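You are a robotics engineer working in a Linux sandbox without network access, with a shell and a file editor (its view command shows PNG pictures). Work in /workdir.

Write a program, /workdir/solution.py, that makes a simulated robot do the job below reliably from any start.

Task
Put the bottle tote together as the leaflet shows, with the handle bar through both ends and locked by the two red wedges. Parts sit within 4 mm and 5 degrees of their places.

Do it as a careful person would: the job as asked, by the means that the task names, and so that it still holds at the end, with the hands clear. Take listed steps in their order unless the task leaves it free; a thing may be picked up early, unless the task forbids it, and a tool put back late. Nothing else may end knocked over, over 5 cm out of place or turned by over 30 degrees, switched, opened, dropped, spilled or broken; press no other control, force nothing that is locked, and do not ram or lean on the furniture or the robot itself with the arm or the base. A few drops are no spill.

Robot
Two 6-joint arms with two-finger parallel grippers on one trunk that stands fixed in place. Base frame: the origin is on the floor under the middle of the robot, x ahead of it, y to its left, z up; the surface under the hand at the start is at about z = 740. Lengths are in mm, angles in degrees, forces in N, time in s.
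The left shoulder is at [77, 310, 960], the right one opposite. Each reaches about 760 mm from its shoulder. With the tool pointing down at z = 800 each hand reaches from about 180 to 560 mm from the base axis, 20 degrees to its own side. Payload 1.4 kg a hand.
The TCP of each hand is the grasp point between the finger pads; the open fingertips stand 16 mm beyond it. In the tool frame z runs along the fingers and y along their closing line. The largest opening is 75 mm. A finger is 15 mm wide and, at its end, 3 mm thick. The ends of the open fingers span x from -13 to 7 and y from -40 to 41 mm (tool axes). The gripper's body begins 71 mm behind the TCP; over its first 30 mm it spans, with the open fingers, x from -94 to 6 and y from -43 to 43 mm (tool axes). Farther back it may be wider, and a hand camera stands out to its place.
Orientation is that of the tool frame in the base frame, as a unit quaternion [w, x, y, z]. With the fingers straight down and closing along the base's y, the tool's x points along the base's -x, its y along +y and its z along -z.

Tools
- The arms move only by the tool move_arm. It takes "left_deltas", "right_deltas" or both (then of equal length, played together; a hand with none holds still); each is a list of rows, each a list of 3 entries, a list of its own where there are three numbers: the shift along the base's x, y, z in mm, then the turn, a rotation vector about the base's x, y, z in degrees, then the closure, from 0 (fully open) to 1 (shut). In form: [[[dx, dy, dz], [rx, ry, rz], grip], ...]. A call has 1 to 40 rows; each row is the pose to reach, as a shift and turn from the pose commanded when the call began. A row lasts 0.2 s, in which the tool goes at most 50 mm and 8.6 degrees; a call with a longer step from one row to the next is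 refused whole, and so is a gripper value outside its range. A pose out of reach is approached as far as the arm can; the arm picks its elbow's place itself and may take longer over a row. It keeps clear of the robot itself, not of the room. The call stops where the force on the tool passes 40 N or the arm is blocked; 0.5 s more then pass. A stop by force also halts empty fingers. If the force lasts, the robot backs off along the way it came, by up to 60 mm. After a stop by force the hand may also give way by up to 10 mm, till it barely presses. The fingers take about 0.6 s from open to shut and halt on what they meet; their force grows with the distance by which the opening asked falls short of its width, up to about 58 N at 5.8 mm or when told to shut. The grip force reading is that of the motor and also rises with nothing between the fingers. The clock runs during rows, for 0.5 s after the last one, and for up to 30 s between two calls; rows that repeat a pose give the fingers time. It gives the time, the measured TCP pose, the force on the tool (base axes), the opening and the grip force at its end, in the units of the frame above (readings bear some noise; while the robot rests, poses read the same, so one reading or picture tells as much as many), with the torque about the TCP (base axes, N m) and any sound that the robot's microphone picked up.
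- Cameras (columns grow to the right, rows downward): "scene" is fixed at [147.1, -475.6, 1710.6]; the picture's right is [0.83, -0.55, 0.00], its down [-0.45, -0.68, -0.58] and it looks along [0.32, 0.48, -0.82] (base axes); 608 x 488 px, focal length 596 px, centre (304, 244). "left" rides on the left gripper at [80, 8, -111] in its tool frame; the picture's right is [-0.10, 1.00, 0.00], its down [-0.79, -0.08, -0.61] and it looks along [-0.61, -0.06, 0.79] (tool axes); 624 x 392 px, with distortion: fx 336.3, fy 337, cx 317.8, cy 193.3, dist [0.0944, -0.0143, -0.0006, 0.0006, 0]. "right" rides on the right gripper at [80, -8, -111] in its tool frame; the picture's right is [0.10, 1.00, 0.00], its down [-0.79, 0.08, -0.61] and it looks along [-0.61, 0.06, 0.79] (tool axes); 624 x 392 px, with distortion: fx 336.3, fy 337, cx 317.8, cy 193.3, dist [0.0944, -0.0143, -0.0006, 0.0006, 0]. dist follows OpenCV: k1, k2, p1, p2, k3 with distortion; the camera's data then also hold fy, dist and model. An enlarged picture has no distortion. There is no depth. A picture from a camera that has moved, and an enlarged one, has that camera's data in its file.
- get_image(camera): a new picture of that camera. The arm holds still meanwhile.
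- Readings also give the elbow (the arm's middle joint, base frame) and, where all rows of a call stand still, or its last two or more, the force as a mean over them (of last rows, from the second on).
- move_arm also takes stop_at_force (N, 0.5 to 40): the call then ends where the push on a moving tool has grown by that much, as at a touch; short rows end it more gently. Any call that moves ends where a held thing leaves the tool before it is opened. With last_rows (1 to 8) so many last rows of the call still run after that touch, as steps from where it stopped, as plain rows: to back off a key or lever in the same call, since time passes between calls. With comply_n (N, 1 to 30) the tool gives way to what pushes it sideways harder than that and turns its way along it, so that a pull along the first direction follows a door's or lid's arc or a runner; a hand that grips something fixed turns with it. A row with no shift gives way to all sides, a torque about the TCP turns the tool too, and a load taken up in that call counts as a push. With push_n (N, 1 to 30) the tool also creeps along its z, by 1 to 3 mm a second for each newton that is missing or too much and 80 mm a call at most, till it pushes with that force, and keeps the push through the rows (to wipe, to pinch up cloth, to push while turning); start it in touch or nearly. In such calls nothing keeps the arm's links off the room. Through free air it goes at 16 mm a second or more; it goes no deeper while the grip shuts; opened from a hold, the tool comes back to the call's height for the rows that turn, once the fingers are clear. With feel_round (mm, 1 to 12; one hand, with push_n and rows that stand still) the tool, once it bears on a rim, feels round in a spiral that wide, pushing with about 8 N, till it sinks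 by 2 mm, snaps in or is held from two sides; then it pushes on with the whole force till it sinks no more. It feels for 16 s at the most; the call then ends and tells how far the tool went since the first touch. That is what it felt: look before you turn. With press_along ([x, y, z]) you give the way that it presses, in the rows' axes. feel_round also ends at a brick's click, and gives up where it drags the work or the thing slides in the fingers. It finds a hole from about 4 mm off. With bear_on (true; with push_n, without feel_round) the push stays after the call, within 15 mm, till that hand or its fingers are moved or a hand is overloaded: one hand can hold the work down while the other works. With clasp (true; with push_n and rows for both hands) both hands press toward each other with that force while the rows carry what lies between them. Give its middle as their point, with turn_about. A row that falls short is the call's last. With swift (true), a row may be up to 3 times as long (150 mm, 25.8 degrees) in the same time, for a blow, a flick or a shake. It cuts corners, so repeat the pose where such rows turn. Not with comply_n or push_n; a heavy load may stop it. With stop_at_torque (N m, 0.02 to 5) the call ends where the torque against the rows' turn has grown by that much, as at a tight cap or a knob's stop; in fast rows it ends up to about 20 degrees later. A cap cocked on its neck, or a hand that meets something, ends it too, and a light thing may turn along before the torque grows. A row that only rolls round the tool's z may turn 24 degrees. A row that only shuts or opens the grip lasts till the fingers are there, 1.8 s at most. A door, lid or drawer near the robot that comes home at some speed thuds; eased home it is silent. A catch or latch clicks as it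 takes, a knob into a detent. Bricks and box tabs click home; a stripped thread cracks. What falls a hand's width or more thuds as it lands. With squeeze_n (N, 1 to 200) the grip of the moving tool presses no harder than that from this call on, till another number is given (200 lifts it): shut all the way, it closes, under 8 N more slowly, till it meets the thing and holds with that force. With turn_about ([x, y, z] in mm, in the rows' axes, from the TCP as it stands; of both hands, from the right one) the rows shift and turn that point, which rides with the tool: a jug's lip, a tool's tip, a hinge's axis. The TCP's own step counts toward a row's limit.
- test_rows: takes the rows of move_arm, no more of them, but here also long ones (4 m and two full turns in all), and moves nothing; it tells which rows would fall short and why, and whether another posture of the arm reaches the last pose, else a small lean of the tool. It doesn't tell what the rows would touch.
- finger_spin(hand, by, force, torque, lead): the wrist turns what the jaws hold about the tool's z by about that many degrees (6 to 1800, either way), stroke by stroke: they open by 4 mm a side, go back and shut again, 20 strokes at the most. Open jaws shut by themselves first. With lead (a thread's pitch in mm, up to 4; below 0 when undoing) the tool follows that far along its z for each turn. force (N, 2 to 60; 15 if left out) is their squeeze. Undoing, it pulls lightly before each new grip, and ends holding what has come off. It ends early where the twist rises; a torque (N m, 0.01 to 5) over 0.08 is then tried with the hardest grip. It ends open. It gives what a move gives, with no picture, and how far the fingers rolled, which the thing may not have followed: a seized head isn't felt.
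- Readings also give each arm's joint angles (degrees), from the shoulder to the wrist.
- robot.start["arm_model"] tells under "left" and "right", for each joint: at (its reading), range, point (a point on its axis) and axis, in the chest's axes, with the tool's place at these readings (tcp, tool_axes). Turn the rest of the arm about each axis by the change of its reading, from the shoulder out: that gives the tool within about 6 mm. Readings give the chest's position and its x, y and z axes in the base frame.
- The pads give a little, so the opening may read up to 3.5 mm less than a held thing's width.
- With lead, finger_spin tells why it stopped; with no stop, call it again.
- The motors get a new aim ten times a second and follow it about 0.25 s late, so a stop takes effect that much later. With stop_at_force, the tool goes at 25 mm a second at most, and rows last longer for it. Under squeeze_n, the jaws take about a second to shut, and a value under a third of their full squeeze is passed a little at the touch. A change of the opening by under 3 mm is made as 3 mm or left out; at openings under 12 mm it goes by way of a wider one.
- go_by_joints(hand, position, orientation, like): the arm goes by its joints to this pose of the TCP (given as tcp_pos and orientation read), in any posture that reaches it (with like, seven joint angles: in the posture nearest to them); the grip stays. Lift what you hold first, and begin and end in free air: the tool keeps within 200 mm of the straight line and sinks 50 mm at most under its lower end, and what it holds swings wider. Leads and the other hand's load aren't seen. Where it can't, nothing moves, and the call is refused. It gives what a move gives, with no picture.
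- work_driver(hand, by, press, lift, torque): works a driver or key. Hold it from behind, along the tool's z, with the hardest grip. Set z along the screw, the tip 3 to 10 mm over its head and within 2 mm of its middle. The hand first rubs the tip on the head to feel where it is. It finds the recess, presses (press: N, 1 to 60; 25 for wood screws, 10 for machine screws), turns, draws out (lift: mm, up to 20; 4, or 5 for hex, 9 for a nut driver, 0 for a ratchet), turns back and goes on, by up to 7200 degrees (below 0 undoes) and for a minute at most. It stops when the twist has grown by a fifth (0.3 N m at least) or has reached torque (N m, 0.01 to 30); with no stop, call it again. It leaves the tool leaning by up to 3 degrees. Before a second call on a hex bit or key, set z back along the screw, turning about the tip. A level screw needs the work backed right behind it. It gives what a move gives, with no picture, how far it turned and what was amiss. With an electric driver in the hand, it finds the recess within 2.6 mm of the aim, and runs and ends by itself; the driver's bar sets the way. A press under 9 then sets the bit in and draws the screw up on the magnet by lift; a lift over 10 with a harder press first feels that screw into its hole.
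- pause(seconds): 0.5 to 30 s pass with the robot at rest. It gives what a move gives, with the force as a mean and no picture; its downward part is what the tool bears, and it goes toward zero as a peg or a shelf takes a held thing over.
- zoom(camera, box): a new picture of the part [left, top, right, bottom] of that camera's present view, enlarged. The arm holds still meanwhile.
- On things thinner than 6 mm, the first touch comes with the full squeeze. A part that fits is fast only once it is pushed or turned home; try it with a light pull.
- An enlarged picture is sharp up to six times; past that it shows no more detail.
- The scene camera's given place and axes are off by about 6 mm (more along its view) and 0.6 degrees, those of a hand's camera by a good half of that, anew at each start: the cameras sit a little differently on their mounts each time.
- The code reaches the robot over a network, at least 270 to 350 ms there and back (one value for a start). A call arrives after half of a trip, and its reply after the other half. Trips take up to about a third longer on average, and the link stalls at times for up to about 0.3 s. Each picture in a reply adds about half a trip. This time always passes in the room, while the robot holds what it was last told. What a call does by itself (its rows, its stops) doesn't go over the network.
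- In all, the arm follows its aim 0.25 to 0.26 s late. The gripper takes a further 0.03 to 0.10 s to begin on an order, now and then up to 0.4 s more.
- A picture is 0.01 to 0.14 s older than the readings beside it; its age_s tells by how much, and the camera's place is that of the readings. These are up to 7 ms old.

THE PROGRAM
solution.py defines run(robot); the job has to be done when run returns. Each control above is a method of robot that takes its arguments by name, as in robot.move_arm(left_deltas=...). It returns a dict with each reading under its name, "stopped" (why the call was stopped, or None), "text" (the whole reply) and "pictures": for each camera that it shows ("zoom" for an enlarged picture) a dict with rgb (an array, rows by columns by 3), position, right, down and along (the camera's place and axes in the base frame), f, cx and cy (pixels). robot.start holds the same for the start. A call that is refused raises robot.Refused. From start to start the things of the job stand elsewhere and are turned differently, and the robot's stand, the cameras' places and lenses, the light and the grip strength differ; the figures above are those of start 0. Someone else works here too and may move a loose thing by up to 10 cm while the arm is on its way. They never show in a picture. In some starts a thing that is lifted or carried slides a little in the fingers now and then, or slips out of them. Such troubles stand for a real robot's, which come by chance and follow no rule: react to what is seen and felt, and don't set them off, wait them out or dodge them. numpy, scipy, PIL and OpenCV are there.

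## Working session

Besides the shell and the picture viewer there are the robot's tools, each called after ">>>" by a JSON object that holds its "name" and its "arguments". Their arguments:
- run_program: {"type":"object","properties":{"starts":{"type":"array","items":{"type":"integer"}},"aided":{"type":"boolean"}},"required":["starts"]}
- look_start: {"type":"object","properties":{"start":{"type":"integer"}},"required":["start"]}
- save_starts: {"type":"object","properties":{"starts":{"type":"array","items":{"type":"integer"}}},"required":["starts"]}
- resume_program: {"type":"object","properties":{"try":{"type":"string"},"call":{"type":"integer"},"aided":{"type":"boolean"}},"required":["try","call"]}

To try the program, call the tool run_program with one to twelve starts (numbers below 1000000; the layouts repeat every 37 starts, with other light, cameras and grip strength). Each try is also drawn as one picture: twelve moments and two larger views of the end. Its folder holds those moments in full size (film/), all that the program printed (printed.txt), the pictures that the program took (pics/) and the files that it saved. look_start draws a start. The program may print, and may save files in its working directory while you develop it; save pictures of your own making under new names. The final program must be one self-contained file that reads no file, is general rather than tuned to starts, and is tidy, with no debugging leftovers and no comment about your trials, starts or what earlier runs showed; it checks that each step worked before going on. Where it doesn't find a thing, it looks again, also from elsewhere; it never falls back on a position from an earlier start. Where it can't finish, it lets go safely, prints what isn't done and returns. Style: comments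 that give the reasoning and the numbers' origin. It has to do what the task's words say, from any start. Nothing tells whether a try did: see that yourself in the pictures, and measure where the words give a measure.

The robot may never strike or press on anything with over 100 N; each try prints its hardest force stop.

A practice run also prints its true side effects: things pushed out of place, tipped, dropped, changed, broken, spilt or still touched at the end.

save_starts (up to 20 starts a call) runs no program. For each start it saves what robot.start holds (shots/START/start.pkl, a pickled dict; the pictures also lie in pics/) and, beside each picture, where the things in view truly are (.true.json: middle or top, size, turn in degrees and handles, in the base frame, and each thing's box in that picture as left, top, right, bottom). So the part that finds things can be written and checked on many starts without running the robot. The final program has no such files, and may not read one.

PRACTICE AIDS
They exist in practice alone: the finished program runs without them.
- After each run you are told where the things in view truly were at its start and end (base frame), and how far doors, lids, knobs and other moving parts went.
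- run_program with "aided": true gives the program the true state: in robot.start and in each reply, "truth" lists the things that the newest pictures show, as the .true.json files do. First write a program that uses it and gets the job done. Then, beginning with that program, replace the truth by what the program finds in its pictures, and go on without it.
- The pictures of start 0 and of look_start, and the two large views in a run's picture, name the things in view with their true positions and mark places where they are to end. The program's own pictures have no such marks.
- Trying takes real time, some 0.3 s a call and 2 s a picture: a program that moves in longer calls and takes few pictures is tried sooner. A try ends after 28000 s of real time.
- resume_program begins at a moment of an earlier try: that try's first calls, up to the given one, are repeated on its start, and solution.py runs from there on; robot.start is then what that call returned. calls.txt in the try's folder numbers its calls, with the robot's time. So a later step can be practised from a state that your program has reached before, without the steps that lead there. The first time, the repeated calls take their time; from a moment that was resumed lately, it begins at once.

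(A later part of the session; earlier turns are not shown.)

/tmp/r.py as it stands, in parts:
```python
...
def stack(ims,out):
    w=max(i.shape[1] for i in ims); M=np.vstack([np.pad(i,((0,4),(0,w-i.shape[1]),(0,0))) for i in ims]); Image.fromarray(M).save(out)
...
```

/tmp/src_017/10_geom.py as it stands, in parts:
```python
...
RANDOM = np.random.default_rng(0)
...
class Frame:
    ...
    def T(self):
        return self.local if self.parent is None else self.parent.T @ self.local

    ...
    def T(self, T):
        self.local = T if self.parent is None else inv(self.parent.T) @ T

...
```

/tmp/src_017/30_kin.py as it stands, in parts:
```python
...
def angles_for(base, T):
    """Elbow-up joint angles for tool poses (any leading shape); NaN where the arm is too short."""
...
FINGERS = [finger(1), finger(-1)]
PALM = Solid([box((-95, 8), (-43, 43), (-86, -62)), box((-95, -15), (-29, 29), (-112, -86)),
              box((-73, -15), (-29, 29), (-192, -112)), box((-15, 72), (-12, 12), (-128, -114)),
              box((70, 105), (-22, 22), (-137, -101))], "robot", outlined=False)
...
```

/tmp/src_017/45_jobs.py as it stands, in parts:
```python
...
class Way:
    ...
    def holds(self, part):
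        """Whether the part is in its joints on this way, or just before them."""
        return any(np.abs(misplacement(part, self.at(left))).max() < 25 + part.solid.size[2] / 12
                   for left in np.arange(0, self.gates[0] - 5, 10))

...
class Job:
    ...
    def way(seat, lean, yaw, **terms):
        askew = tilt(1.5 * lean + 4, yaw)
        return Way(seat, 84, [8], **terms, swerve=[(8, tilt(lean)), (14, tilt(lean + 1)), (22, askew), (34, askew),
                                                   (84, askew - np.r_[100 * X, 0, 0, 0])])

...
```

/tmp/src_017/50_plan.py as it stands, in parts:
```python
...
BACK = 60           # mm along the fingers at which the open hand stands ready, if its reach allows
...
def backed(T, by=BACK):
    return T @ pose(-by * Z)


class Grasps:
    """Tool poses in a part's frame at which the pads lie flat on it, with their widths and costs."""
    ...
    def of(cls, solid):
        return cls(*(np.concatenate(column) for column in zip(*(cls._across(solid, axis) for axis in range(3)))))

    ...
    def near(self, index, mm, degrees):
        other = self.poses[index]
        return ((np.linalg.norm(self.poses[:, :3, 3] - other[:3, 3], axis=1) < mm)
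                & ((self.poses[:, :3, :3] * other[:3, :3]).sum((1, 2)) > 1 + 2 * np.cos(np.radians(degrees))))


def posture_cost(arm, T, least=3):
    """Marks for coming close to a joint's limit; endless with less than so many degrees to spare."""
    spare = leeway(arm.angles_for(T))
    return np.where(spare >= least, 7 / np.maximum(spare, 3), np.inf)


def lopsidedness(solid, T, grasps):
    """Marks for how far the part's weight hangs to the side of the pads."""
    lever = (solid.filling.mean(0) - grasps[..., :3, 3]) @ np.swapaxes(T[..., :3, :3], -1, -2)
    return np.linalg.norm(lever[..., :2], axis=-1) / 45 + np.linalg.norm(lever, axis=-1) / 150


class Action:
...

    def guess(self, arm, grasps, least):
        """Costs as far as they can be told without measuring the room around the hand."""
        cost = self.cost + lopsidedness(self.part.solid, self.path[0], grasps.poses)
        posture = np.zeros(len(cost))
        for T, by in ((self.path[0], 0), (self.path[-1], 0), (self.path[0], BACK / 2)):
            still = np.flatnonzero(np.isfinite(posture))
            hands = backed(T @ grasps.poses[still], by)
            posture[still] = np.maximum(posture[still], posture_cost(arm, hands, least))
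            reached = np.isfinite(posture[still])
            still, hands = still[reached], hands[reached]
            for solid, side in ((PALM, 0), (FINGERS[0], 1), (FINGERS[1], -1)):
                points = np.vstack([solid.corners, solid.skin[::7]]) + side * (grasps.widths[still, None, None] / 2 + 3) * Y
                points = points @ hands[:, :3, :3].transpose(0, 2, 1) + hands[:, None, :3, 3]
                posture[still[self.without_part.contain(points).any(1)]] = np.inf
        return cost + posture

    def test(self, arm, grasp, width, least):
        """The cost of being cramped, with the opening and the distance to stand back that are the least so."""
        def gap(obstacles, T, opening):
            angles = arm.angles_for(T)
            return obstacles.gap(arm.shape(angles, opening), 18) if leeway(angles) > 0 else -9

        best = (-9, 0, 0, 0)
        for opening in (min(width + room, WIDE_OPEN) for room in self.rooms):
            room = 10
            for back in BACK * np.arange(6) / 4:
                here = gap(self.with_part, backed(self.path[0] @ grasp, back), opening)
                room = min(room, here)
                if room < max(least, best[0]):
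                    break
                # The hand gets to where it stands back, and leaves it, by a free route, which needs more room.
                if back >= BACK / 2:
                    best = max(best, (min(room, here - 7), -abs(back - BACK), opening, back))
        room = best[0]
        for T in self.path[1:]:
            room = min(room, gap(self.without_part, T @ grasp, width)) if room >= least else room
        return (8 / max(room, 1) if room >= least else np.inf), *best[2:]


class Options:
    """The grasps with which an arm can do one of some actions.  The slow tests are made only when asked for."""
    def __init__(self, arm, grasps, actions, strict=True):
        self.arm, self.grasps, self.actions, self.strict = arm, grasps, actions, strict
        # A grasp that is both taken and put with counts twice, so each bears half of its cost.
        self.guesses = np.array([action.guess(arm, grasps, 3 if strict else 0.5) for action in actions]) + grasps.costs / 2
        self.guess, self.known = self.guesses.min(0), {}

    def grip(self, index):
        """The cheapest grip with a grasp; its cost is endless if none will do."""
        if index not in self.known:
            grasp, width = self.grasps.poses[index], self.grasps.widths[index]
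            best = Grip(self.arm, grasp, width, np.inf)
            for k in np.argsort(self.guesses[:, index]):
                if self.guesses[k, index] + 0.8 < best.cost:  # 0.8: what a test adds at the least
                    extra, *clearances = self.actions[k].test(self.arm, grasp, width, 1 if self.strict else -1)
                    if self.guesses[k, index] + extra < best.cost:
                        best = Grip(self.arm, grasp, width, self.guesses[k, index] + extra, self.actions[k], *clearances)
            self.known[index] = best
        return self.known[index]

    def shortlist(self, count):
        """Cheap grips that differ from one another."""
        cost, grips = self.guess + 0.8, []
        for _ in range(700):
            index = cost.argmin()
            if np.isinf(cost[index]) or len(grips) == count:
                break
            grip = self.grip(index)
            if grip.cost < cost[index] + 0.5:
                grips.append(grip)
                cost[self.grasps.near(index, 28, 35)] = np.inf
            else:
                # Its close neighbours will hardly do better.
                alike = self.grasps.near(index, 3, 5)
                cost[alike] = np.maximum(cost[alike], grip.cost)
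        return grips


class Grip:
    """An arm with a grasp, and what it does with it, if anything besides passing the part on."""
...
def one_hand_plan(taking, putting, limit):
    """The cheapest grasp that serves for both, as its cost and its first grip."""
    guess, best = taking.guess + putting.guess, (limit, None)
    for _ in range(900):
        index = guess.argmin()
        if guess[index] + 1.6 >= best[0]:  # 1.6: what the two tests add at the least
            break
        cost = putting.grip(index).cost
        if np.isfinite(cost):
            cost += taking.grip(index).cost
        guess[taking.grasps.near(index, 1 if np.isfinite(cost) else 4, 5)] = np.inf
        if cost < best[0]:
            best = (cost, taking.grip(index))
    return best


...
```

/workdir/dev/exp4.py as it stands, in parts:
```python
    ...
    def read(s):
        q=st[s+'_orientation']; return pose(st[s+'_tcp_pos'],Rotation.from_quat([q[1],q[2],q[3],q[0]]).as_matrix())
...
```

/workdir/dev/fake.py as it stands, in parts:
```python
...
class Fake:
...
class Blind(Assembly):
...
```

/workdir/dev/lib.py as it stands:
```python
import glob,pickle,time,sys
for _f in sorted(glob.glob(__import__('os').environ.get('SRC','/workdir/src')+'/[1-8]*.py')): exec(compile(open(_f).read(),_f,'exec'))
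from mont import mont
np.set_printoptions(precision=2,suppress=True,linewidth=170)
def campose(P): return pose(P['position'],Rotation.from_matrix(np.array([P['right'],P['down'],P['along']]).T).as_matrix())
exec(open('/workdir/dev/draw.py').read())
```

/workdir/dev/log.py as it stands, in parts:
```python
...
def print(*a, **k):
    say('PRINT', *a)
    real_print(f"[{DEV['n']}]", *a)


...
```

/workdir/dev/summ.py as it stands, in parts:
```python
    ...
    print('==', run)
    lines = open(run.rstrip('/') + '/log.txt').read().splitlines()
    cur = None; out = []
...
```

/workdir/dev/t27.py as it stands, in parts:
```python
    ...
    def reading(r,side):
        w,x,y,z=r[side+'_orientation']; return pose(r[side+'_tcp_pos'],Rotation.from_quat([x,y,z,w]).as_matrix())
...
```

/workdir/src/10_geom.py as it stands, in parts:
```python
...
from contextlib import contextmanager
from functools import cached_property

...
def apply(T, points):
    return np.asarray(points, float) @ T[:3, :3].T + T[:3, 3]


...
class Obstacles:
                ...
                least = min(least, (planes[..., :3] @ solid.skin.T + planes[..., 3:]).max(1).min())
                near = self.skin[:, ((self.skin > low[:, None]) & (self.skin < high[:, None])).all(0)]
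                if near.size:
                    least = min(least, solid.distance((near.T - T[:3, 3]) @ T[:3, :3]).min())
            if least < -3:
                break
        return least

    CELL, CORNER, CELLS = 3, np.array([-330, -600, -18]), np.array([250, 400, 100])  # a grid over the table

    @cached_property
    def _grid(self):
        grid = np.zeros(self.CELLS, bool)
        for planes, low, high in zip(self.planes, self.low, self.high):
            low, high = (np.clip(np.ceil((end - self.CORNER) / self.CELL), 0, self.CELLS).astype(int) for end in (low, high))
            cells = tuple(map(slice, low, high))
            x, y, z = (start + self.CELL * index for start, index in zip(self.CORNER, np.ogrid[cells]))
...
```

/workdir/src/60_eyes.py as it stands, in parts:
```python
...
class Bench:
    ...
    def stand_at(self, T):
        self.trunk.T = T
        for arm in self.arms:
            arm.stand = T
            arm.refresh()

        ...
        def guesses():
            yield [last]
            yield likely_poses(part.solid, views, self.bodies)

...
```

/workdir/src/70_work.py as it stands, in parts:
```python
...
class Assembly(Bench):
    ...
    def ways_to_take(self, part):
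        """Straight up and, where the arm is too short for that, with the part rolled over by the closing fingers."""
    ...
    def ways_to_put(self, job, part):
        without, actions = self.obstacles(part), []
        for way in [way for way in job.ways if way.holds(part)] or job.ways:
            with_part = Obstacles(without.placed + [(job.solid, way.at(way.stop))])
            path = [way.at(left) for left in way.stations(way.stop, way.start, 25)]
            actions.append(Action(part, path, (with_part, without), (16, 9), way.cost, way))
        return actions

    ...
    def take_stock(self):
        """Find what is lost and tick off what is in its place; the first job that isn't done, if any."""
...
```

```bash
cd /workdir && pip list 2>/dev/null | head -40 | tr '\n' ';' | sed 's/  */ /g'; cat > dev/state.py <<'E'
from fake import *
import glob
def restore(a, state):
    named = {p.name: p for p in a.parts}
    a.trunk.pivot, a.scene.local, a.scene.tint, a.floor.T = state['pivot'], state['scene'], state['tint'], state['floor']
    for arm, (fields, tint, load) in zip(a.arms, state['arms']):
        vars(arm).update({k: v for k, v in fields.items() if k in vars(arm)}, lag=np.zeros(6))
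        arm.camera.tint, arm.load = tint, named.get(load)
    a.stand_at(state['trunk'])
    for name, (local, side) in state['parts'].items():
        named[name].local, named[name].parent = local, next((arm for arm in a.arms if arm.side == side), None)
    for n in named: named[n].lost = n in state['lost']
    for job, n in zip(a.jobs, state['jobs']): job.part = named.get(n)
def load_state(run,n=None):
    f=sorted(glob.glob(f'/workdir/runs/{run}/state_*.pkl'))[-1] if n is None else f'/workdir/runs/{run}/state_{n:03d}.pkl'
    st=pickle.load(open(f,'rb')); r=Fake(); a=Blind(r); a.watch=False; restore(a,st)
    for arm in a.arms:
        r.T[arm.side]=arm.aim=arm.reading
        x,y,z,w=Rotation.from_matrix(arm.reading[:3,:3]).as_quat()
        r.st.update({arm.side+'_tcp_pos':arm.reading[:3,3],arm.side+'_orientation':[w,x,y,z],arm.side+'_opening':arm.opening})
        if arm.load: r.width[arm.side]=arm.opening
    return a
E
cat > dev/t33.py <<'E'
from state import *
for run in ('017_start6','017_start9','017_start13'):
    a=load_state(run); job,holder=a.take_stock()
    loose=[p for p in a.parts if p.solid is job.solid and p not in a.seated]
    g=Grasps.of(job.solid)
    for part in loose:
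        print(run,job.name,part.name,part.centre,'axes z comp',part.T[2,:3],'x',part.T[:2,0],'low',apply(part.T,part.solid.corners)[:,2].min(),len(g.costs))
        acts=a.ways_to_take(part)
        for arm in a.arms:
            o=Options(arm,g,acts); idx=np.flatnonzero(np.isfinite(o.guess)); t=time.time()
            ok=[i for i in RANDOM.permutation(idx)[:150] if np.isfinite(o.grip(i).cost)]
            sl=o.shortlist(36)
            print('  ',arm.side,'guessable',len(idx),'ok of 150',len(ok),'shortlist',len(sl),[round(x.cost,1) for x in sl[:5]],round(time.time()-t,1))
            for x in sl[:4]: print('       ',x.grasp[:3,3].round(),x.grasp[:3,2],x.grasp[:3,1],x.width)
            p=Options(arm,g,a.ways_to_put(job,part)); sl=p.shortlist(12); print('     put',len(sl),[round(x.cost,1) for x in sl[:5]])
E
OMP_NUM_THREADS=1 python3 dev/t33.py
```

```text
017_start6 wedge wedge 2 [ 62.67 247.15   5.2 ] axes z comp [ 0.   -1.    0.04] x [0.74 0.68] low -1.9362818892168772 9898
   left guessable 94 ok of 150 25 shortlist 1 [np.float64(5.6)] 0.2
        [  0. -14.  53.] [0. 1. 0.] [1. 0. 0.] 21.9999999995224
     put 10 [np.float64(2.1), np.float64(2.1), np.float64(2.6), np.float64(2.6), np.float64(2.9)]
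   right guessable 0 ok of 150 0 shortlist 0 [] 0.0
     put 2 [np.float64(2.1), np.float64(2.1)]
017_start9 handle bar bar [-212.73  240.05   -5.37] axes z comp [ 0.01 -0.01 -1.  ] x [-0.34 -0.94] low -17.890533951136277 25552
   left guessable 3064 ok of 150 118 shortlist 35 [np.float64(1.6), np.float64(1.7), np.float64(2.5), np.float64(2.2), np.float64(2.3)] 3.1
        [ 0.  0. -5.] [0. 0. 1.] [0. 1. 0.] 20.000000000575113
        [ 0.  0. -5.] [0. 0. 1.] [-0. -1. -0.] 20.000000000575113
        [-15.   0.  -3.] [-0.64  0.    0.77] [0. 1. 0.] 20.000000000575113
        [31.  0. -5.] [0. 0. 1.] [0. 1. 0.] 20.000000000575113
     put 0 []
   right guessable 675 ok of 150 92 shortlist 8 [np.float64(1.9), np.float64(2.7), np.float64(2.7), np.float64(3.4), np.float64(4.3)] 1.4
        [ 7.  0. -3.] [-0.77  0.    0.64] [0. 1. 0.] 20.000000000575113
        [-25.   0.  -3.] [-0.64  0.    0.77] [0. 1. 0.] 20.000000000575113
        [36.  0. -4.] [-0.64  0.    0.77] [0. 1. 0.] 20.000000000575113
        [65.  0. -4.] [-0.64  0.    0.77] [0. 1. 0.] 20.000000000575113
     put 0 []
017_start13 rail rail 1 [146.31 -54.94   4.36] axes z comp [0.   1.   0.01] x [-0.09 -1.  ] low -0.8882040314257003 15948
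   left guessable 12 ok of 150 0 shortlist 0 [] 0.0
     put 10 [np.float64(1.9), np.float64(1.9), np.float64(2.2), np.float64(2.2), np.float64(2.8)]
   right guessable 80 ok of 150 0 shortlist 0 [] 0.1
     put 12 [np.float64(2.1), np.float64(2.2), np.float64(2.2), np.float64(2.3), np.float64(3.2)]
```

```bash
cd /workdir && for f in runs/*/log.txt; do grep -H -A3 "left the tool" $f | grep -E "left the tool|spot" | cut -c1-210 | sed 's/runs\///; s/\/log.txt//; s/the commanded pose.*//'; done; grep -n "PRINT\|spot" runs/017_start13/log.txt | head -12 | cut -c1-200; sed -n '/^\[41[0-9]\|^\[42[0-3]/p' runs/017_start13/log.txt | cut -c1-230 | head -20
```

```text
017_start1:[203   426s r  521]   !! stopped in row 4 (right hand): the held thing left the tool; 
017_start4:[111   265s r  307]   !! stopped in row 4 (right hand): the held thing left the tool; 
017_start4-[115   276s r  316] spot long divider True 2 [  30.1 -281.3   44.9] yaw -90.0 up [-4.6 -0.6] ERR [1.1 0.7 6.9] yaw 0.0 truetilt 0
017_start6:[373   788s r 1040]   !! stopped in row 11 (left hand): the held thing left the tool; 
017_start6-[377   802s r 1051] spot wedge 2 True 2 [ 62.7 247.2   5.2] yaw 42.6 up [-38.8  42.1] ERR [ 0.7  0.2 -0.8] yaw 0.6 truetilt 90
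017_start9:[309   697s r  939]   !! stopped in row 14 (right hand): the held thing left the tool; 
82:[145   349s r  394] spot long divider True 3 [ 0.9 -1.2 47.9] yaw -90.0 up [-0.7  0. ] ERR [ 0.9 -0.2 -0.1] yaw 0.0 truetilt 0
200:[314   651s r  845] spot near end False 3 [   0.8 -110.4  103.3] yaw -0.0 up [  0.3 -10.4] ERR [-5.2 68.6 57.3] yaw 1.0 truetilt 79
203:[321   683s r  873] spot near end True 6 [   6.  -179.6   46.2] yaw 178.5 up [ -0.5 -56.3] ERR [-0.  -0.6  0.2] yaw -0.5 truetilt 79
206:[328   714s r  900] spot rail 1 True 3 [146.3 -54.9   4.4] yaw -95.1 up [-57.1   5.1] ERR [ 0.3  0.1 -0.6] yaw -0.1 truetilt 90
210:[337   740s r  923] PRINT the near end isn't where it was
213:[346   776s r  949] spot near end True 3 [   6.  -179.5   46.3] yaw -1.5 up [ -0.5 -56.3] ERR [-0.  -0.5  0.3] yaw -0.5 truetilt 79
256:[423   927s r 1197] PRINT there is no grasp that gets the rail to its place
257:[423   927s r 1225] PRINT there is no grasp that gets the rail to its place
258:[423   927s r 1247] PRINT there is no grasp that gets the rail to its place
259:[423   927s r 1271] PRINT there is no grasp that gets the rail to its place
260:[423   927s r 1312] PRINT there is no grasp that gets the rail to its place
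261:[423   927s r 1330] PRINT there is no grasp that gets the rail to its place
[411   913s r 1144]    look r:78/0.86 l:161/0.89 s:226/0.97 | rail 2 87/0.91 c0.79 [68.8 -0.6 92.2] yaw -90.0 up [ 0.1 -0.1] sd[0.23, 0.48, 0.26, 0.14, 0.27, 0.12] ERR [ 0.8 -0.6  0.2] yaw -0.0 truetilt 1
[411   913s r 1144]      left 14.3 astray 0.4 mates [  0.9 -94.6 103.4] [0.1 0.3] [  0.4  94.  103.5] [-0.1  0.1]
[412   919s r 1147]      advance [-3] -> left 1.3 astray 1.1
[416   919s r 1155]    look r:85/0.84 l:145/0.88 s:228/0.97 | rail 2 88/0.93 c0.73 [69.2  0.2 78.7] yaw -90.0 up [-0.1 -0.1] sd[0.26, 0.48, 0.32, 0.17, 0.27, 0.13] ERR [ 0.2  0.2 -0.3] yaw -0.0 truetilt 0
[416   919s r 1155]      left 0.9 astray 0.9 mates [  0.9 -94.6 103.4] [0.1 0.2] [  0.4  93.9 103.5] [-0.   0.2]
[423   927s r 1166]    look r:121/0.81 l:141/0.87 s:251/0.98 | rail 2 104/0.90 c0.71 [69.  -0.1 77.9] yaw -89.6 up [-0.5  0. ] sd[0.17, 0.42, 0.23, 0.13, 0.33, 0.09] ERR [ 1.  -0.1 -0.1] yaw 0.4 truetilt 0
[423   927s r 1197] PRINT there is no grasp that gets the rail to its place
[423   927s r 1225] PRINT there is no grasp that gets the rail to its place
[423   927s r 1247] PRINT there is no grasp that gets the rail to its place
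[423   927s r 1271] PRINT there is no grasp that gets the rail to its place
[423   927s r 1312] PRINT there is no grasp that gets the rail to its place
[423   927s r 1330] PRINT there is no grasp that gets the rail to its place
[423   927s r 1347] PRINT there is no grasp that gets the rail to its place
[423   927s r 1362] PRINT there is no grasp that gets the rail to its place
[423   927s r 1375] PRINT there is no grasp that gets the rail to its place
[423   927s r 1388] PRINT there is no grasp that gets the rail to its place
[423   927s r 1405] PRINT there is no grasp that gets the rail to its place
[423   927s r 1422] PRINT there is no grasp that gets the rail to its place
[423   927s r 1438] PRINT there is no grasp that gets the rail to its place
[423   927s r 1453] PRINT there is no grasp that gets the rail to its place
```

```bash
cd /workdir && grep -B4 -A8 "left the tool" runs/017_start1/log.txt | cut -c1-200; python3 - <<'E'
import pickle,numpy as np
np.set_printoptions(precision=0,suppress=True)
for run,n in (('017_start1',203),('017_start4',111),('017_start6',373),('017_start9',309)):
    R=pickle.load(open(f'/workdir/runs/{run}/log.pkl','rb'))
    for k in range(n-3,n+1):
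        name,kw,r=R[k]
        side=[s for s in ('left','right') if s+'_deltas' in kw]
        if side:
            s=side[0]; print(run,k,name,len(kw[s+'_deltas']),'clock',r['clock'],np.array(r[s+'_tcp_pos']),r[s+'_opening'],r.get('stopped') and r['text'][-160:].replace('\n','|'))
E
```

```text
[193   384s r  470]    look l:280/0.91 r:151/0.92 s:162/0.99 | short divider 101/0.89 c0.88 [ 0.2  0.6 52. ] yaw 0.0 up [-0.1  0.2] sd[0.18, 0.24, 0.16, 0.26, 0.15, 0.14] ERR [ 0.2  0.6 -0. ] yaw 0.0 
[193   384s r  497] rail TAKE right rail 2 cost 2.7 act 0.0 at [-15.   0.  42.] z [-0.64, -0.0, -0.77] x [ 0.8  0.  -0.6] open 32 back 60.0
[197   415s r  514]    look r:215/0.93 s:204/0.89 | rail 2 44/0.94 c1.00 [ -24.8 -278.9   20.3] yaw -90.2 up [-0.3  0.2] sd[0.38, 2.39, 0.41, 0.39, 1.09, 0.13] ERR [0.2 1.1 0.3] yaw -0.2 truetilt 0
[202   424s r  519]    gripped 9.3 of 10.0 lag [-0.   0.  -0.3  0.2  0.1 -0.2]
[203   426s r  521]   !! stopped in row 4 (right hand): the held thing left the tool; the commanded pose is now the measured one clock: 425.7 | left_tcp_pos: [183.5, 530.2, 1041.8] | left_orientation:
[203   426s r  521] PRINT the part slipped out of the fingers
[205   433s r  527]    look r:131/0.69
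[208   446s r  536]    look l:117/0.75
[209   446s r  537] spot rail 2 True 3 [ -24.9 -279.    20. ] yaw -90.6 up [0.6 0. ] ERR [ 0.1 -0.  -0. ] yaw 0.4 truetilt 0
[209   446s r  557] rail TAKE right rail 2 cost 4.9 act 0.0 at [117.   0.  32.] z [-0.34, -0.0, -0.94] x [-0.9  0.   0.3] open 32 back 60.0
[215   477s r  577]    look r:181/0.99 s:134/0.88 | rail 2 61/1.00 c1.00 [ -24.8 -279.2   20.1] yaw -90.6 up [0. 0.] sd[0.4, 0.48, 0.89, 0.52, 0.59, 0.21] ERR [ 0.2 -0.2  0.1] yaw 0.4 truetilt 0
[219   486s r  583]    gripped 9.3 of 10.0 lag [ 0.  -0.  -0.2  0.2 -0.1 -0. ]
[220   488s r  586] rail PUT right rail 2 cost 5.9 act 0.0 at [117.   0.  32.] z [-0.34, 0.0, -0.94] x [-0.9 -0.   0.3] open 19 back 60.0
017_start1 200 move_arm 3 clock 421.4 [ 452. -263.  800.] 31.6 None
017_start1 201 move_arm 2 clock 422.6 [ 452. -263.  800.] 31.6 None
017_start1 202 move_arm 3 clock 424.2 [ 453. -263.  801.] 9.3 None
017_start1 203 move_arm 7 clock 425.7 [ 455. -265.  826.] 0.0 xes: [[1.0, 0.0, 0.0], [0.0, 1.0, 0.0], [0.0, 0.0, 1.0]]|stopped in row 4 (right hand): the held thing left the tool; the commanded pose is now the measured one
017_start4 108 move_arm 6 clock 260.1 [ 502. -343.  846.] 30.6 None
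017_start4 109 move_arm 3 clock 261.5 [ 502. -343.  835.] 30.6 None
017_start4 110 move_arm 3 clock 263.1 [ 502. -342.  834.] 7.1 None
017_start4 111 move_arm 7 clock 264.7 [ 504. -344.  860.] 0.0 xes: [[1.0, 0.0, 0.0], [0.0, 1.0, 0.0], [0.0, 0.0, 1.0]]|stopped in row 4 (right hand): the held thing left the tool; the commanded pose is now the measured one
017_start6 370 move_arm 3 clock 780.3 [478. 386. 818.] 34.6 None
017_start6 371 move_arm 3 clock 782.0 [478. 387. 819.] 10.8 None
017_start6 372 move_arm 10 clock 784.9 [478. 386. 870.] 10.8 None
017_start6 373 move_arm 35 clock 788.1 [ 563.  200. 1028.] 0.0 0.0, 0.0], [0.0, 1.0, 0.0], [0.0, 0.0, 1.0]]|heard: thud|stopped in row 11 (left hand): the held thing left the tool; the commanded pose is now the measured one
017_start9 306 move_arm 3 clock 671.3 [ 687. -280.  799.] 19.4 None
017_start9 307 move_arm 6 clock 673.3 [ 687. -281.  823.] 19.4 None
017_start9 308 move_arm 22 clock 693.4 [ 538.   53. 1032.] 19.4 None
017_start9 309 move_arm 21 clock 697.0 [307. 104. 952.] 0.0 .0, 0.0], [0.0, 1.0, 0.0], [0.0, 0.0, 1.0]]|heard: thud|stopped in row 14 (right hand): the held thing left the tool; the commanded pose is now the measured one
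```

```bash
cd /workdir && cat > dev/t34.py <<'E'
from state import *
for n in (295,307,None):
    a=load_state('017_start9',n); job,holder=a.take_stock(); part=a.parts[6]
    g=Grasps.of(job.solid); acts=a.ways_to_put(job,part)
    print(n,len(acts),[w.holds(part) for w in job.ways])
    for arm in a.arms:
        p=Options(arm,g,acts); sl=p.shortlist(12); print('  ',arm.side,arm.errors[:9].round(1),arm.errors[15:].round(1),'guessable',np.isfinite(p.guess).sum(),'tested',len(p.known),[round(float(x.cost),1) for x in sl[:5]])
        for x in sl[:3]: print('       ',x.grasp[:3,3].round(),x.grasp[:3,2],x.grasp[:3,1],x.width,x.action.way.heading, arm.angles_for(x.action.path[0]@x.grasp).round(),arm.angles_for(x.action.path[-1]@x.grasp).round())
E
OMP_NUM_THREADS=1 python3 dev/t34.py
```

```text
295 8 [False, False, False, False, False, False, False, False]
   left [ -0.2   0.1  -0.2  -3.5  -0.4  -1.9 -14.7   1.9   1. ] [ 0.1 -0.3 -1.3  0.1 -0.1 -0.1] guessable 3012 tested 700 []
   right [ 0.2  0.2  0.1 -0.2 -1.3  0.7 -1.3  0.8  0.2] [ 0.8 -0.   0.4 -0.   0.5 -0.1] guessable 1672 tested 700 [6.3, 6.5]
        [125.  -2.  11.] [-0.77  0.64  0.  ] [0. 0. 1.] 21.999999999964515 [0. 1. 0.] [  2.  44.  33. -77.  48.  89.] [-31.  51.  16. -66.  81.  89.]
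        [-125.    2.   11.] [ 0.77 -0.64  0.  ] [0. 0. 1.] 21.999999999964515 [0. 1. 0.] [  2.  44.  33. -77.  48.  89.] [-31.  51.  16. -66.  81.  89.]
307 8 [False, False, False, False, False, False, False, False]
   left [ -0.2   0.1  -0.2  -3.5  -0.4  -1.9 -14.7   1.9   1. ] [ 0. -0. -0.  0. -0. -0.] guessable 2920 tested 700 []
   right [ 0.2  0.2  0.  -0.2 -1.3  0.7 -1.3  0.8  0.1] [ 0.5 -0.4 -0.2 -0.   0.1  0. ] guessable 1688 tested 700 [6.5, 6.7]
        [125.  -2.  11.] [-0.77  0.64  0.  ] [0. 0. 1.] 21.999999999964515 [0. 1. 0.] [  2.  44.  33. -76.  49.  89.] [-30.  51.  15. -66.  81.  89.]
        [-125.    2.   11.] [ 0.77 -0.64  0.  ] [0. 0. 1.] 21.999999999964515 [0. 1. 0.] [  2.  44.  33. -76.  49.  89.] [-30.  51.  15. -66.  81.  89.]
None 8 [False, False, False, False, False, False, False, False]
   left [ -0.1   0.1  -0.3  -3.5  -0.4  -1.9 -14.6   2.    0.8] [-0.  -0.1 -0.   0.  -0.   0. ] guessable 2938 tested 700 []
   right [ 0.2  0.1  0.1 -0.2 -1.4  0.7 -1.   0.9 -0. ] [-1.2 -0.2  0.5 -0.2 -0.8  0.1] guessable 1748 tested 700 []
```

```bash
cd /workdir && python3 - <<'E'
p='src/10_geom.py'; s=open(p).read()
old=s[s.index('    CELL, CORNER, CELLS = 3'):]
s=s.replace(old,'''    CELL, CORNER, CELLS = 3, np.array([-330, -600, -21]), np.array([250, 400, 100])  # a grid over the table

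    @cached_property
    def _grid(self):
        grid = np.full(self.CELLS, 9, np.int8)
        for planes, low, high in zip(self.planes, self.low - 9, self.high + 9):
            low, high = (np.clip(np.ceil((end - self.CORNER) / self.CELL), 0, self.CELLS).astype(int) for end in (low, high))
            cells = tuple(map(slice, low, high))
            x, y, z = (start + self.CELL * index for start, index in zip(self.CORNER, np.ogrid[cells]))
            heights = reduce(np.maximum, (a * x + b * y + c * z + d for a, b, c, d in planes))
            grid[cells] = np.minimum(grid[cells], np.clip(heights, -9, 9).round())
        return grid

    def rough_gaps(self, points):
        """The distances of a great many points at once, to half a cell and up to 9 mm."""
        cells = np.clip((points - self.CORNER) / self.CELL + 0.5, 0, self.CELLS - 1).astype(np.int32)
        return self._grid[cells[..., 0], cells[..., 1], cells[..., 2]]


''')
s=s.replace("from functools import cached_property","from functools import cached_property, reduce")
open(p,'w').write(s)

p='src/50_plan.py'; s=open(p).read()
old=s[s.index('    def guess(self, arm, grasps, least):'):s.index('    def test(self, arm, grasp, width, least):')]
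s=s.replace(old,'''    def guess(self, arm, grasps, least):
        """The costs of all grasps at once, with the room around the hand measured roughly and hopefully."""
        ajar = min(self.rooms)
        stages = [(self.path[0], 0, ajar), (self.path[-1], 0, 0), (self.path[0], BACK / 2, ajar)]
        stages += [(T, 0, 0) for T in self.path[1:-1]]
        posture, room = np.zeros(len(grasps.costs)), np.full(len(grasps.costs), 10.0)
        for sparseness in (12, 2):
            for T, by, wider in stages:
                still = np.flatnonzero(np.isfinite(posture) & (room > 0))
                hands = backed(T @ grasps.poses[still], by)
                if sparseness == 12:
                    posture[still] = np.maximum(posture[still], posture_cost(arm, hands, least))
                    still, hands = still[np.isfinite(posture[still])], hands[np.isfinite(posture[still])]
                aside = hands[:, None, :3, 1] * (grasps.widths[still, None, None] + wider) / 2
                for solid, side in ((PALM, 0), (FINGERS[0], 1), (FINGERS[1], -1)):
                    points = np.vstack([solid.corners, solid.skin[::sparseness]]) @ hands[:, :3, :3].transpose(0, 2, 1)
                    gaps = self.without_part.rough_gaps(points + hands[:, None, :3, 3] + side * aside)
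                    room[still] = np.minimum(room[still], gaps.min(1) + 1.5)
        cramp = np.where(room > 0, 8 / np.maximum(room, 1), np.inf)
        return self.cost + lopsidedness(self.part.solid, self.path[0], grasps.poses) + posture + cramp

''')
s=s.replace('''                if self.guesses[k, index] + 0.8 < best.cost:  # 0.8: what a test adds at the least
                    extra, *clearances = self.actions[k].test(self.arm, grasp, width, 1 if self.strict else -1)
                    if self.guesses[k, index] + extra < best.cost:
                        best = Grip(self.arm, grasp, width, self.guesses[k, index] + extra, self.actions[k], *clearances)
''','''                if self.bases[k, index] + self.cramps[k, index] < best.cost:
                    cramp, *clearances = self.actions[k].test(self.arm, grasp, width, 1 if self.strict else -1)
                    if self.bases[k, index] + cramp < best.cost:
                        best = Grip(self.arm, grasp, width, self.bases[k, index] + cramp, self.actions[k], *clearances)
''')
s=s.replace("for k in np.argsort(self.guesses[:, index]):","for k in np.argsort(self.bases[:, index] + self.cramps[:, index]):")
s=s.replace('''        self.guesses = np.array([action.guess(arm, grasps, 3 if strict else 0.5) for action in actions]) + grasps.costs / 2
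        self.guess, self.known = self.guesses.min(0), {}
''','''        self.bases, self.cramps = np.stack([action.guess(arm, grasps, 3 if strict else 0.5) for action in actions], 1)
        self.bases += grasps.costs / 2
        self.guess, self.known = (self.bases + self.cramps).min(0), {}
''')
s=s.replace("        return self.cost + lopsidedness(self.part.solid, self.path[0], grasps.poses) + posture + cramp\n","        return self.cost + lopsidedness(self.part.solid, self.path[0], grasps.poses) + posture, cramp\n")
s=s.replace('"""The costs of all grasps at once, with the room around the hand measured roughly and hopefully."""','"""For all grasps at once: the cost of the posture, and that of being cramped as far as a rough test tells."""')
s=s.replace("cost, grips = self.guess + 0.8, []","cost, grips = self.guess.copy(), []")
s=s.replace("        if guess[index] + 1.6 >= best[0]:  # 1.6: what the two tests add at the least\n","        if guess[index] >= best[0]:\n")
s=s.replace("cost[self.grasps.near(index, 28, 35)] = np.inf","cost[self.grasps.near(index, self.actions[0].part.solid.radius / 4, 35)] = np.inf")
open(p,'w').write(s)
E
export OMP_NUM_THREADS=1; time python3 dev/t34.py | cut -c1-200;  time python3 dev/fake.py 525 0 | cut -c1-150
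```

```text
295 8 [False, False, False, False, False, False, False, False]
   left [ -0.2   0.1  -0.2  -3.5  -0.4  -1.9 -14.7   1.9   1. ] [ 0.1 -0.3 -1.3  0.1 -0.1 -0.1] guessable 232 tested 6 [5.9, 6.0, 6.9, 7.1]
        [124.  -2.  11.] [-0.64 -0.77 -0.  ] [-0. -0. -1.] 21.999999999964515 [-0. -1. -0.] [ -6.  43.  34. -74. -34. -88.] [ 28.  49.  20. -65. -68. -88.]
        [-124.    2.   11.] [0.64 0.77 0.  ] [-0. -0. -1.] 21.999999999964515 [-0. -1. -0.] [ -6.  43.  34. -74. -34. -88.] [ 28.  49.  20. -65. -68. -88.]
        [125.  -3.  11.] [-0.77 -0.64 -0.  ] [0. 0. 1.] 21.999999999964515 [-0. -1. -0.] [-13.  40.  43. -80. -37.  92.] [ 26.  43.  36. -76. -75.  91.]
   right [ 0.2  0.2  0.1 -0.2 -1.3  0.7 -1.3  0.8  0.2] [ 0.8 -0.   0.4 -0.   0.5 -0.1] guessable 96 tested 6 [6.3, 6.5]
        [125.  -2.  11.] [-0.77  0.64  0.  ] [0. 0. 1.] 21.999999999964515 [0. 1. 0.] [  2.  44.  33. -77.  48.  89.] [-31.  51.  16. -66.  81.  89.]
        [-125.    2.   11.] [ 0.77 -0.64  0.  ] [0. 0. 1.] 21.999999999964515 [0. 1. 0.] [  2.  44.  33. -77.  48.  89.] [-31.  51.  16. -66.  81.  89.]
307 8 [False, False, False, False, False, False, False, False]
   left [ -0.2   0.1  -0.2  -3.5  -0.4  -1.9 -14.7   1.9   1. ] [ 0. -0. -0.  0. -0. -0.] guessable 214 tested 4 [5.9, 6.1, 6.9, 7.0]
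        [124.  -2.  11.] [-0.64 -0.77 -0.  ] [-0. -0. -1.] 21.999999999964515 [-0. -1. -0.] [ -6.  43.  35. -74. -34. -88.] [ 28.  49.  20. -66. -68. -88.]
        [-124.    2.   11.] [0.64 0.77 0.  ] [-0. -0. -1.] 21.999999999964515 [-0. -1. -0.] [ -6.  43.  35. -74. -34. -88.] [ 28.  49.  20. -66. -68. -88.]
        [125.  -3.  11.] [-0.77 -0.64 -0.  ] [0. 0. 1.] 21.999999999964515 [-0. -1. -0.] [-13.  40.  43. -80. -37.  92.] [ 26.  43.  36. -75. -76.  92.]
   right [ 0.2  0.2  0.  -0.2 -1.3  0.7 -1.3  0.8  0.1] [ 0.5 -0.4 -0.2 -0.   0.1  0. ] guessable 70 tested 2 [6.5, 6.7]
        [125.  -2.  11.] [-0.77  0.64  0.  ] [0. 0. 1.] 21.999999999964515 [0. 1. 0.] [  2.  44.  33. -76.  49.  89.] [-30.  51.  15. -66.  81.  89.]
        [-125.    2.   11.] [ 0.77 -0.64  0.  ] [0. 0. 1.] 21.999999999964515 [0. 1. 0.] [  2.  44.  33. -76.  49.  89.] [-30.  51.  15. -66.  81.  89.]
None 8 [False, False, False, False, False, False, False, False]
   left [ -0.1   0.1  -0.3  -3.5  -0.4  -1.9 -14.6   2.    0.8] [-0.  -0.1 -0.   0.  -0.   0. ] guessable 218 tested 4 [5.9, 6.1, 6.9, 7.0]
        [124.  -2.  11.] [-0.64 -0.77 -0.  ] [-0. -0. -1.] 21.999999999964515 [-0. -1. -0.] [ -6.  43.  35. -74. -34. -88.] [ 28.  49.  20. -66. -68. -88.]
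        [-124.    2.   11.] [0.64 0.77 0.  ] [-0. -0. -1.] 21.999999999964515 [-0. -1. -0.] [ -6.  43.  35. -74. -34. -88.] [ 28.  49.  20. -66. -68. -88.]
        [125.  -3.  11.] [-0.77 -0.64 -0.  ] [0. 0. 1.] 21.999999999964515 [-0. -1. -0.] [-13.  40.  44. -80. -37.  92.] [ 26.  43.  36. -75. -76.  92.]
   right [ 0.2  0.1  0.1 -0.2 -1.4  0.7 -1.   0.9 -0. ] [-1.2 -0.2  0.5 -0.2 -0.8  0.1] guessable 76 tested 2 [6.6, 6.8]
        [125.  -2.  11.] [-0.77  0.64  0.  ] [0. 0. 1.] 21.999999999964515 [0. 1. 0.] [  2.  43.  33. -76.  50.  89.] [-31.  51.  15. -65.  82.  88.]
        [-125.    2.   11.] [ 0.77 -0.64  0.  ] [0. 0. 1.] 21.999999999964515 [0. 1. 0.] [  2.  43.  33. -76.  50.  89.] [-31.  51.  15. -65.  82.  88.]
525 0
   end take left far end cost 1.8 act 0.0 at [-19.   0. 107.] z [ 0.94  0.   -0.34] x [-0.3  0.  -0.9] open 34 t 1.0
   end put  left far end cost 1.9 act 0.0 at [-19.   0. 107.] z [ 0.94  0.   -0.34] x [-0.3 -0.  -0.9] open 29 t 0.3
   end take left near end cost 1.9 act 0.0 at [-19.   0. 107.] z [ 0.94  0.   -0.34] x [-0.3  0.  -0.9] open 34 t 0.4
   end put  left near end cost 1.8 act 0.0 at [-19.   0. 107.] z [ 0.94 -0.   -0.34] x [-0.3 -0.  -0.9] open 29 t 0.2
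   long divider take right long divider cost 4.0 act 0.0 at [44.  0. 83.] z [-0.17 -0.   -0.98] x [ 1.   0.  -0.2] open 30 t 2.6
   long divider put  right long divider cost 8.1 act 2.5 at [44. -0. 83.] z [-0.17  0.   -0.98] x [ 1.  -0.  -0.2] open 25 t 1.4
   short divider take left short divider cost 1.8 act 0.0 at [-28.   0.  58.] z [ 0.64  0.   -0.77] x [-0.8  0.  -0.6] open 30 t 0.6
   short divider put  left short divider cost 2.0 act 0.0 at [-28.  -0.  58.] z [ 0.64 -0.   -0.77] x [-0.8  0.  -0.6] open 25 t 0.4
   rail take right rail 2 cost 1.6 act 0.0 at [ 0.  0. 44.] z [ 0.  0. -1.] x [ 1. -0.  0.] open 32 t 5.6
   rail pass left rail 2 cost 7.4 act 1.0 at [-122.    0.   13.] z [ 0.94  0.   -0.34] x [-0.3  0.  -0.9] open 26 t 1.6
   rail put  left rail 2 cost 6.7 act 1.0 at [-122.    0.   13.] z [ 0.94 -0.   -0.34] x [-0.3  0.  -0.9] open 27 t 0.9
   rail take right rail 1 cost 2.3 act 0.0 at [-16.   0.  45.] z [-0.5  -0.   -0.87] x [ 0.9  0.  -0.5] open 32 t 3.6
   rail put  right rail 1 cost 1.7 act 0.0 at [-16.  -0.  45.] z [-0.5   0.   -0.87] x [ 0.9  0.  -0.5] open 27 t 2.5
   handle bar take right bar cost 6.2 act 4.0 at [ 0.  0. 27.] z [ 0.  0. -1.] x [-1.  0. -0.] open 42 t 8.5
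   handle bar pass left bar cost 6.2 act 0.0 at [125.   2.  11.] z [-0.77 -0.64 -0.  ] x [-0.6  0.8  0. ] open 38 t 2.0
   handle bar put  left bar cost 5.5 act 0.0 at [125.   2.  11.] z [-0.77 -0.64  0.  ] x [-0.6  0.8 -0. ] open 39 t 1.7
   wedge take left wedge 2 cost 2.0 act 0.0 at [-2.  0. 66.] z [ 0.94  0.   -0.34] x [-0.3  0.  -0.9] open 34 t 1.2
   wedge put  left wedge 2 cost 1.5 act 0.0 at [-2.  0. 66.] z [ 0.94  0.   -0.34] x [-0.3  0.  -0.9] open 29 t 0.3
   wedge take left wedge 1 cost 1.6 act 0.0 at [-3.  0. 67.] z [ 0.64  0.   -0.77] x [-0.8  0.  -0.6] open 34 t 0.7
   wedge put  left wedge 1 cost 1.9 act 0.0 at [-3. -0. 67.] z [ 0.64 -0.   -0.77] x [-0.8  0.  -0.6] open 29 t 0.4
calls 159 rows 1664 time 40
real	0m7.271s
user	0m6.590s
sys	0m0.517s

real	0m40.943s
user	0m39.757s
sys	0m0.814s
```

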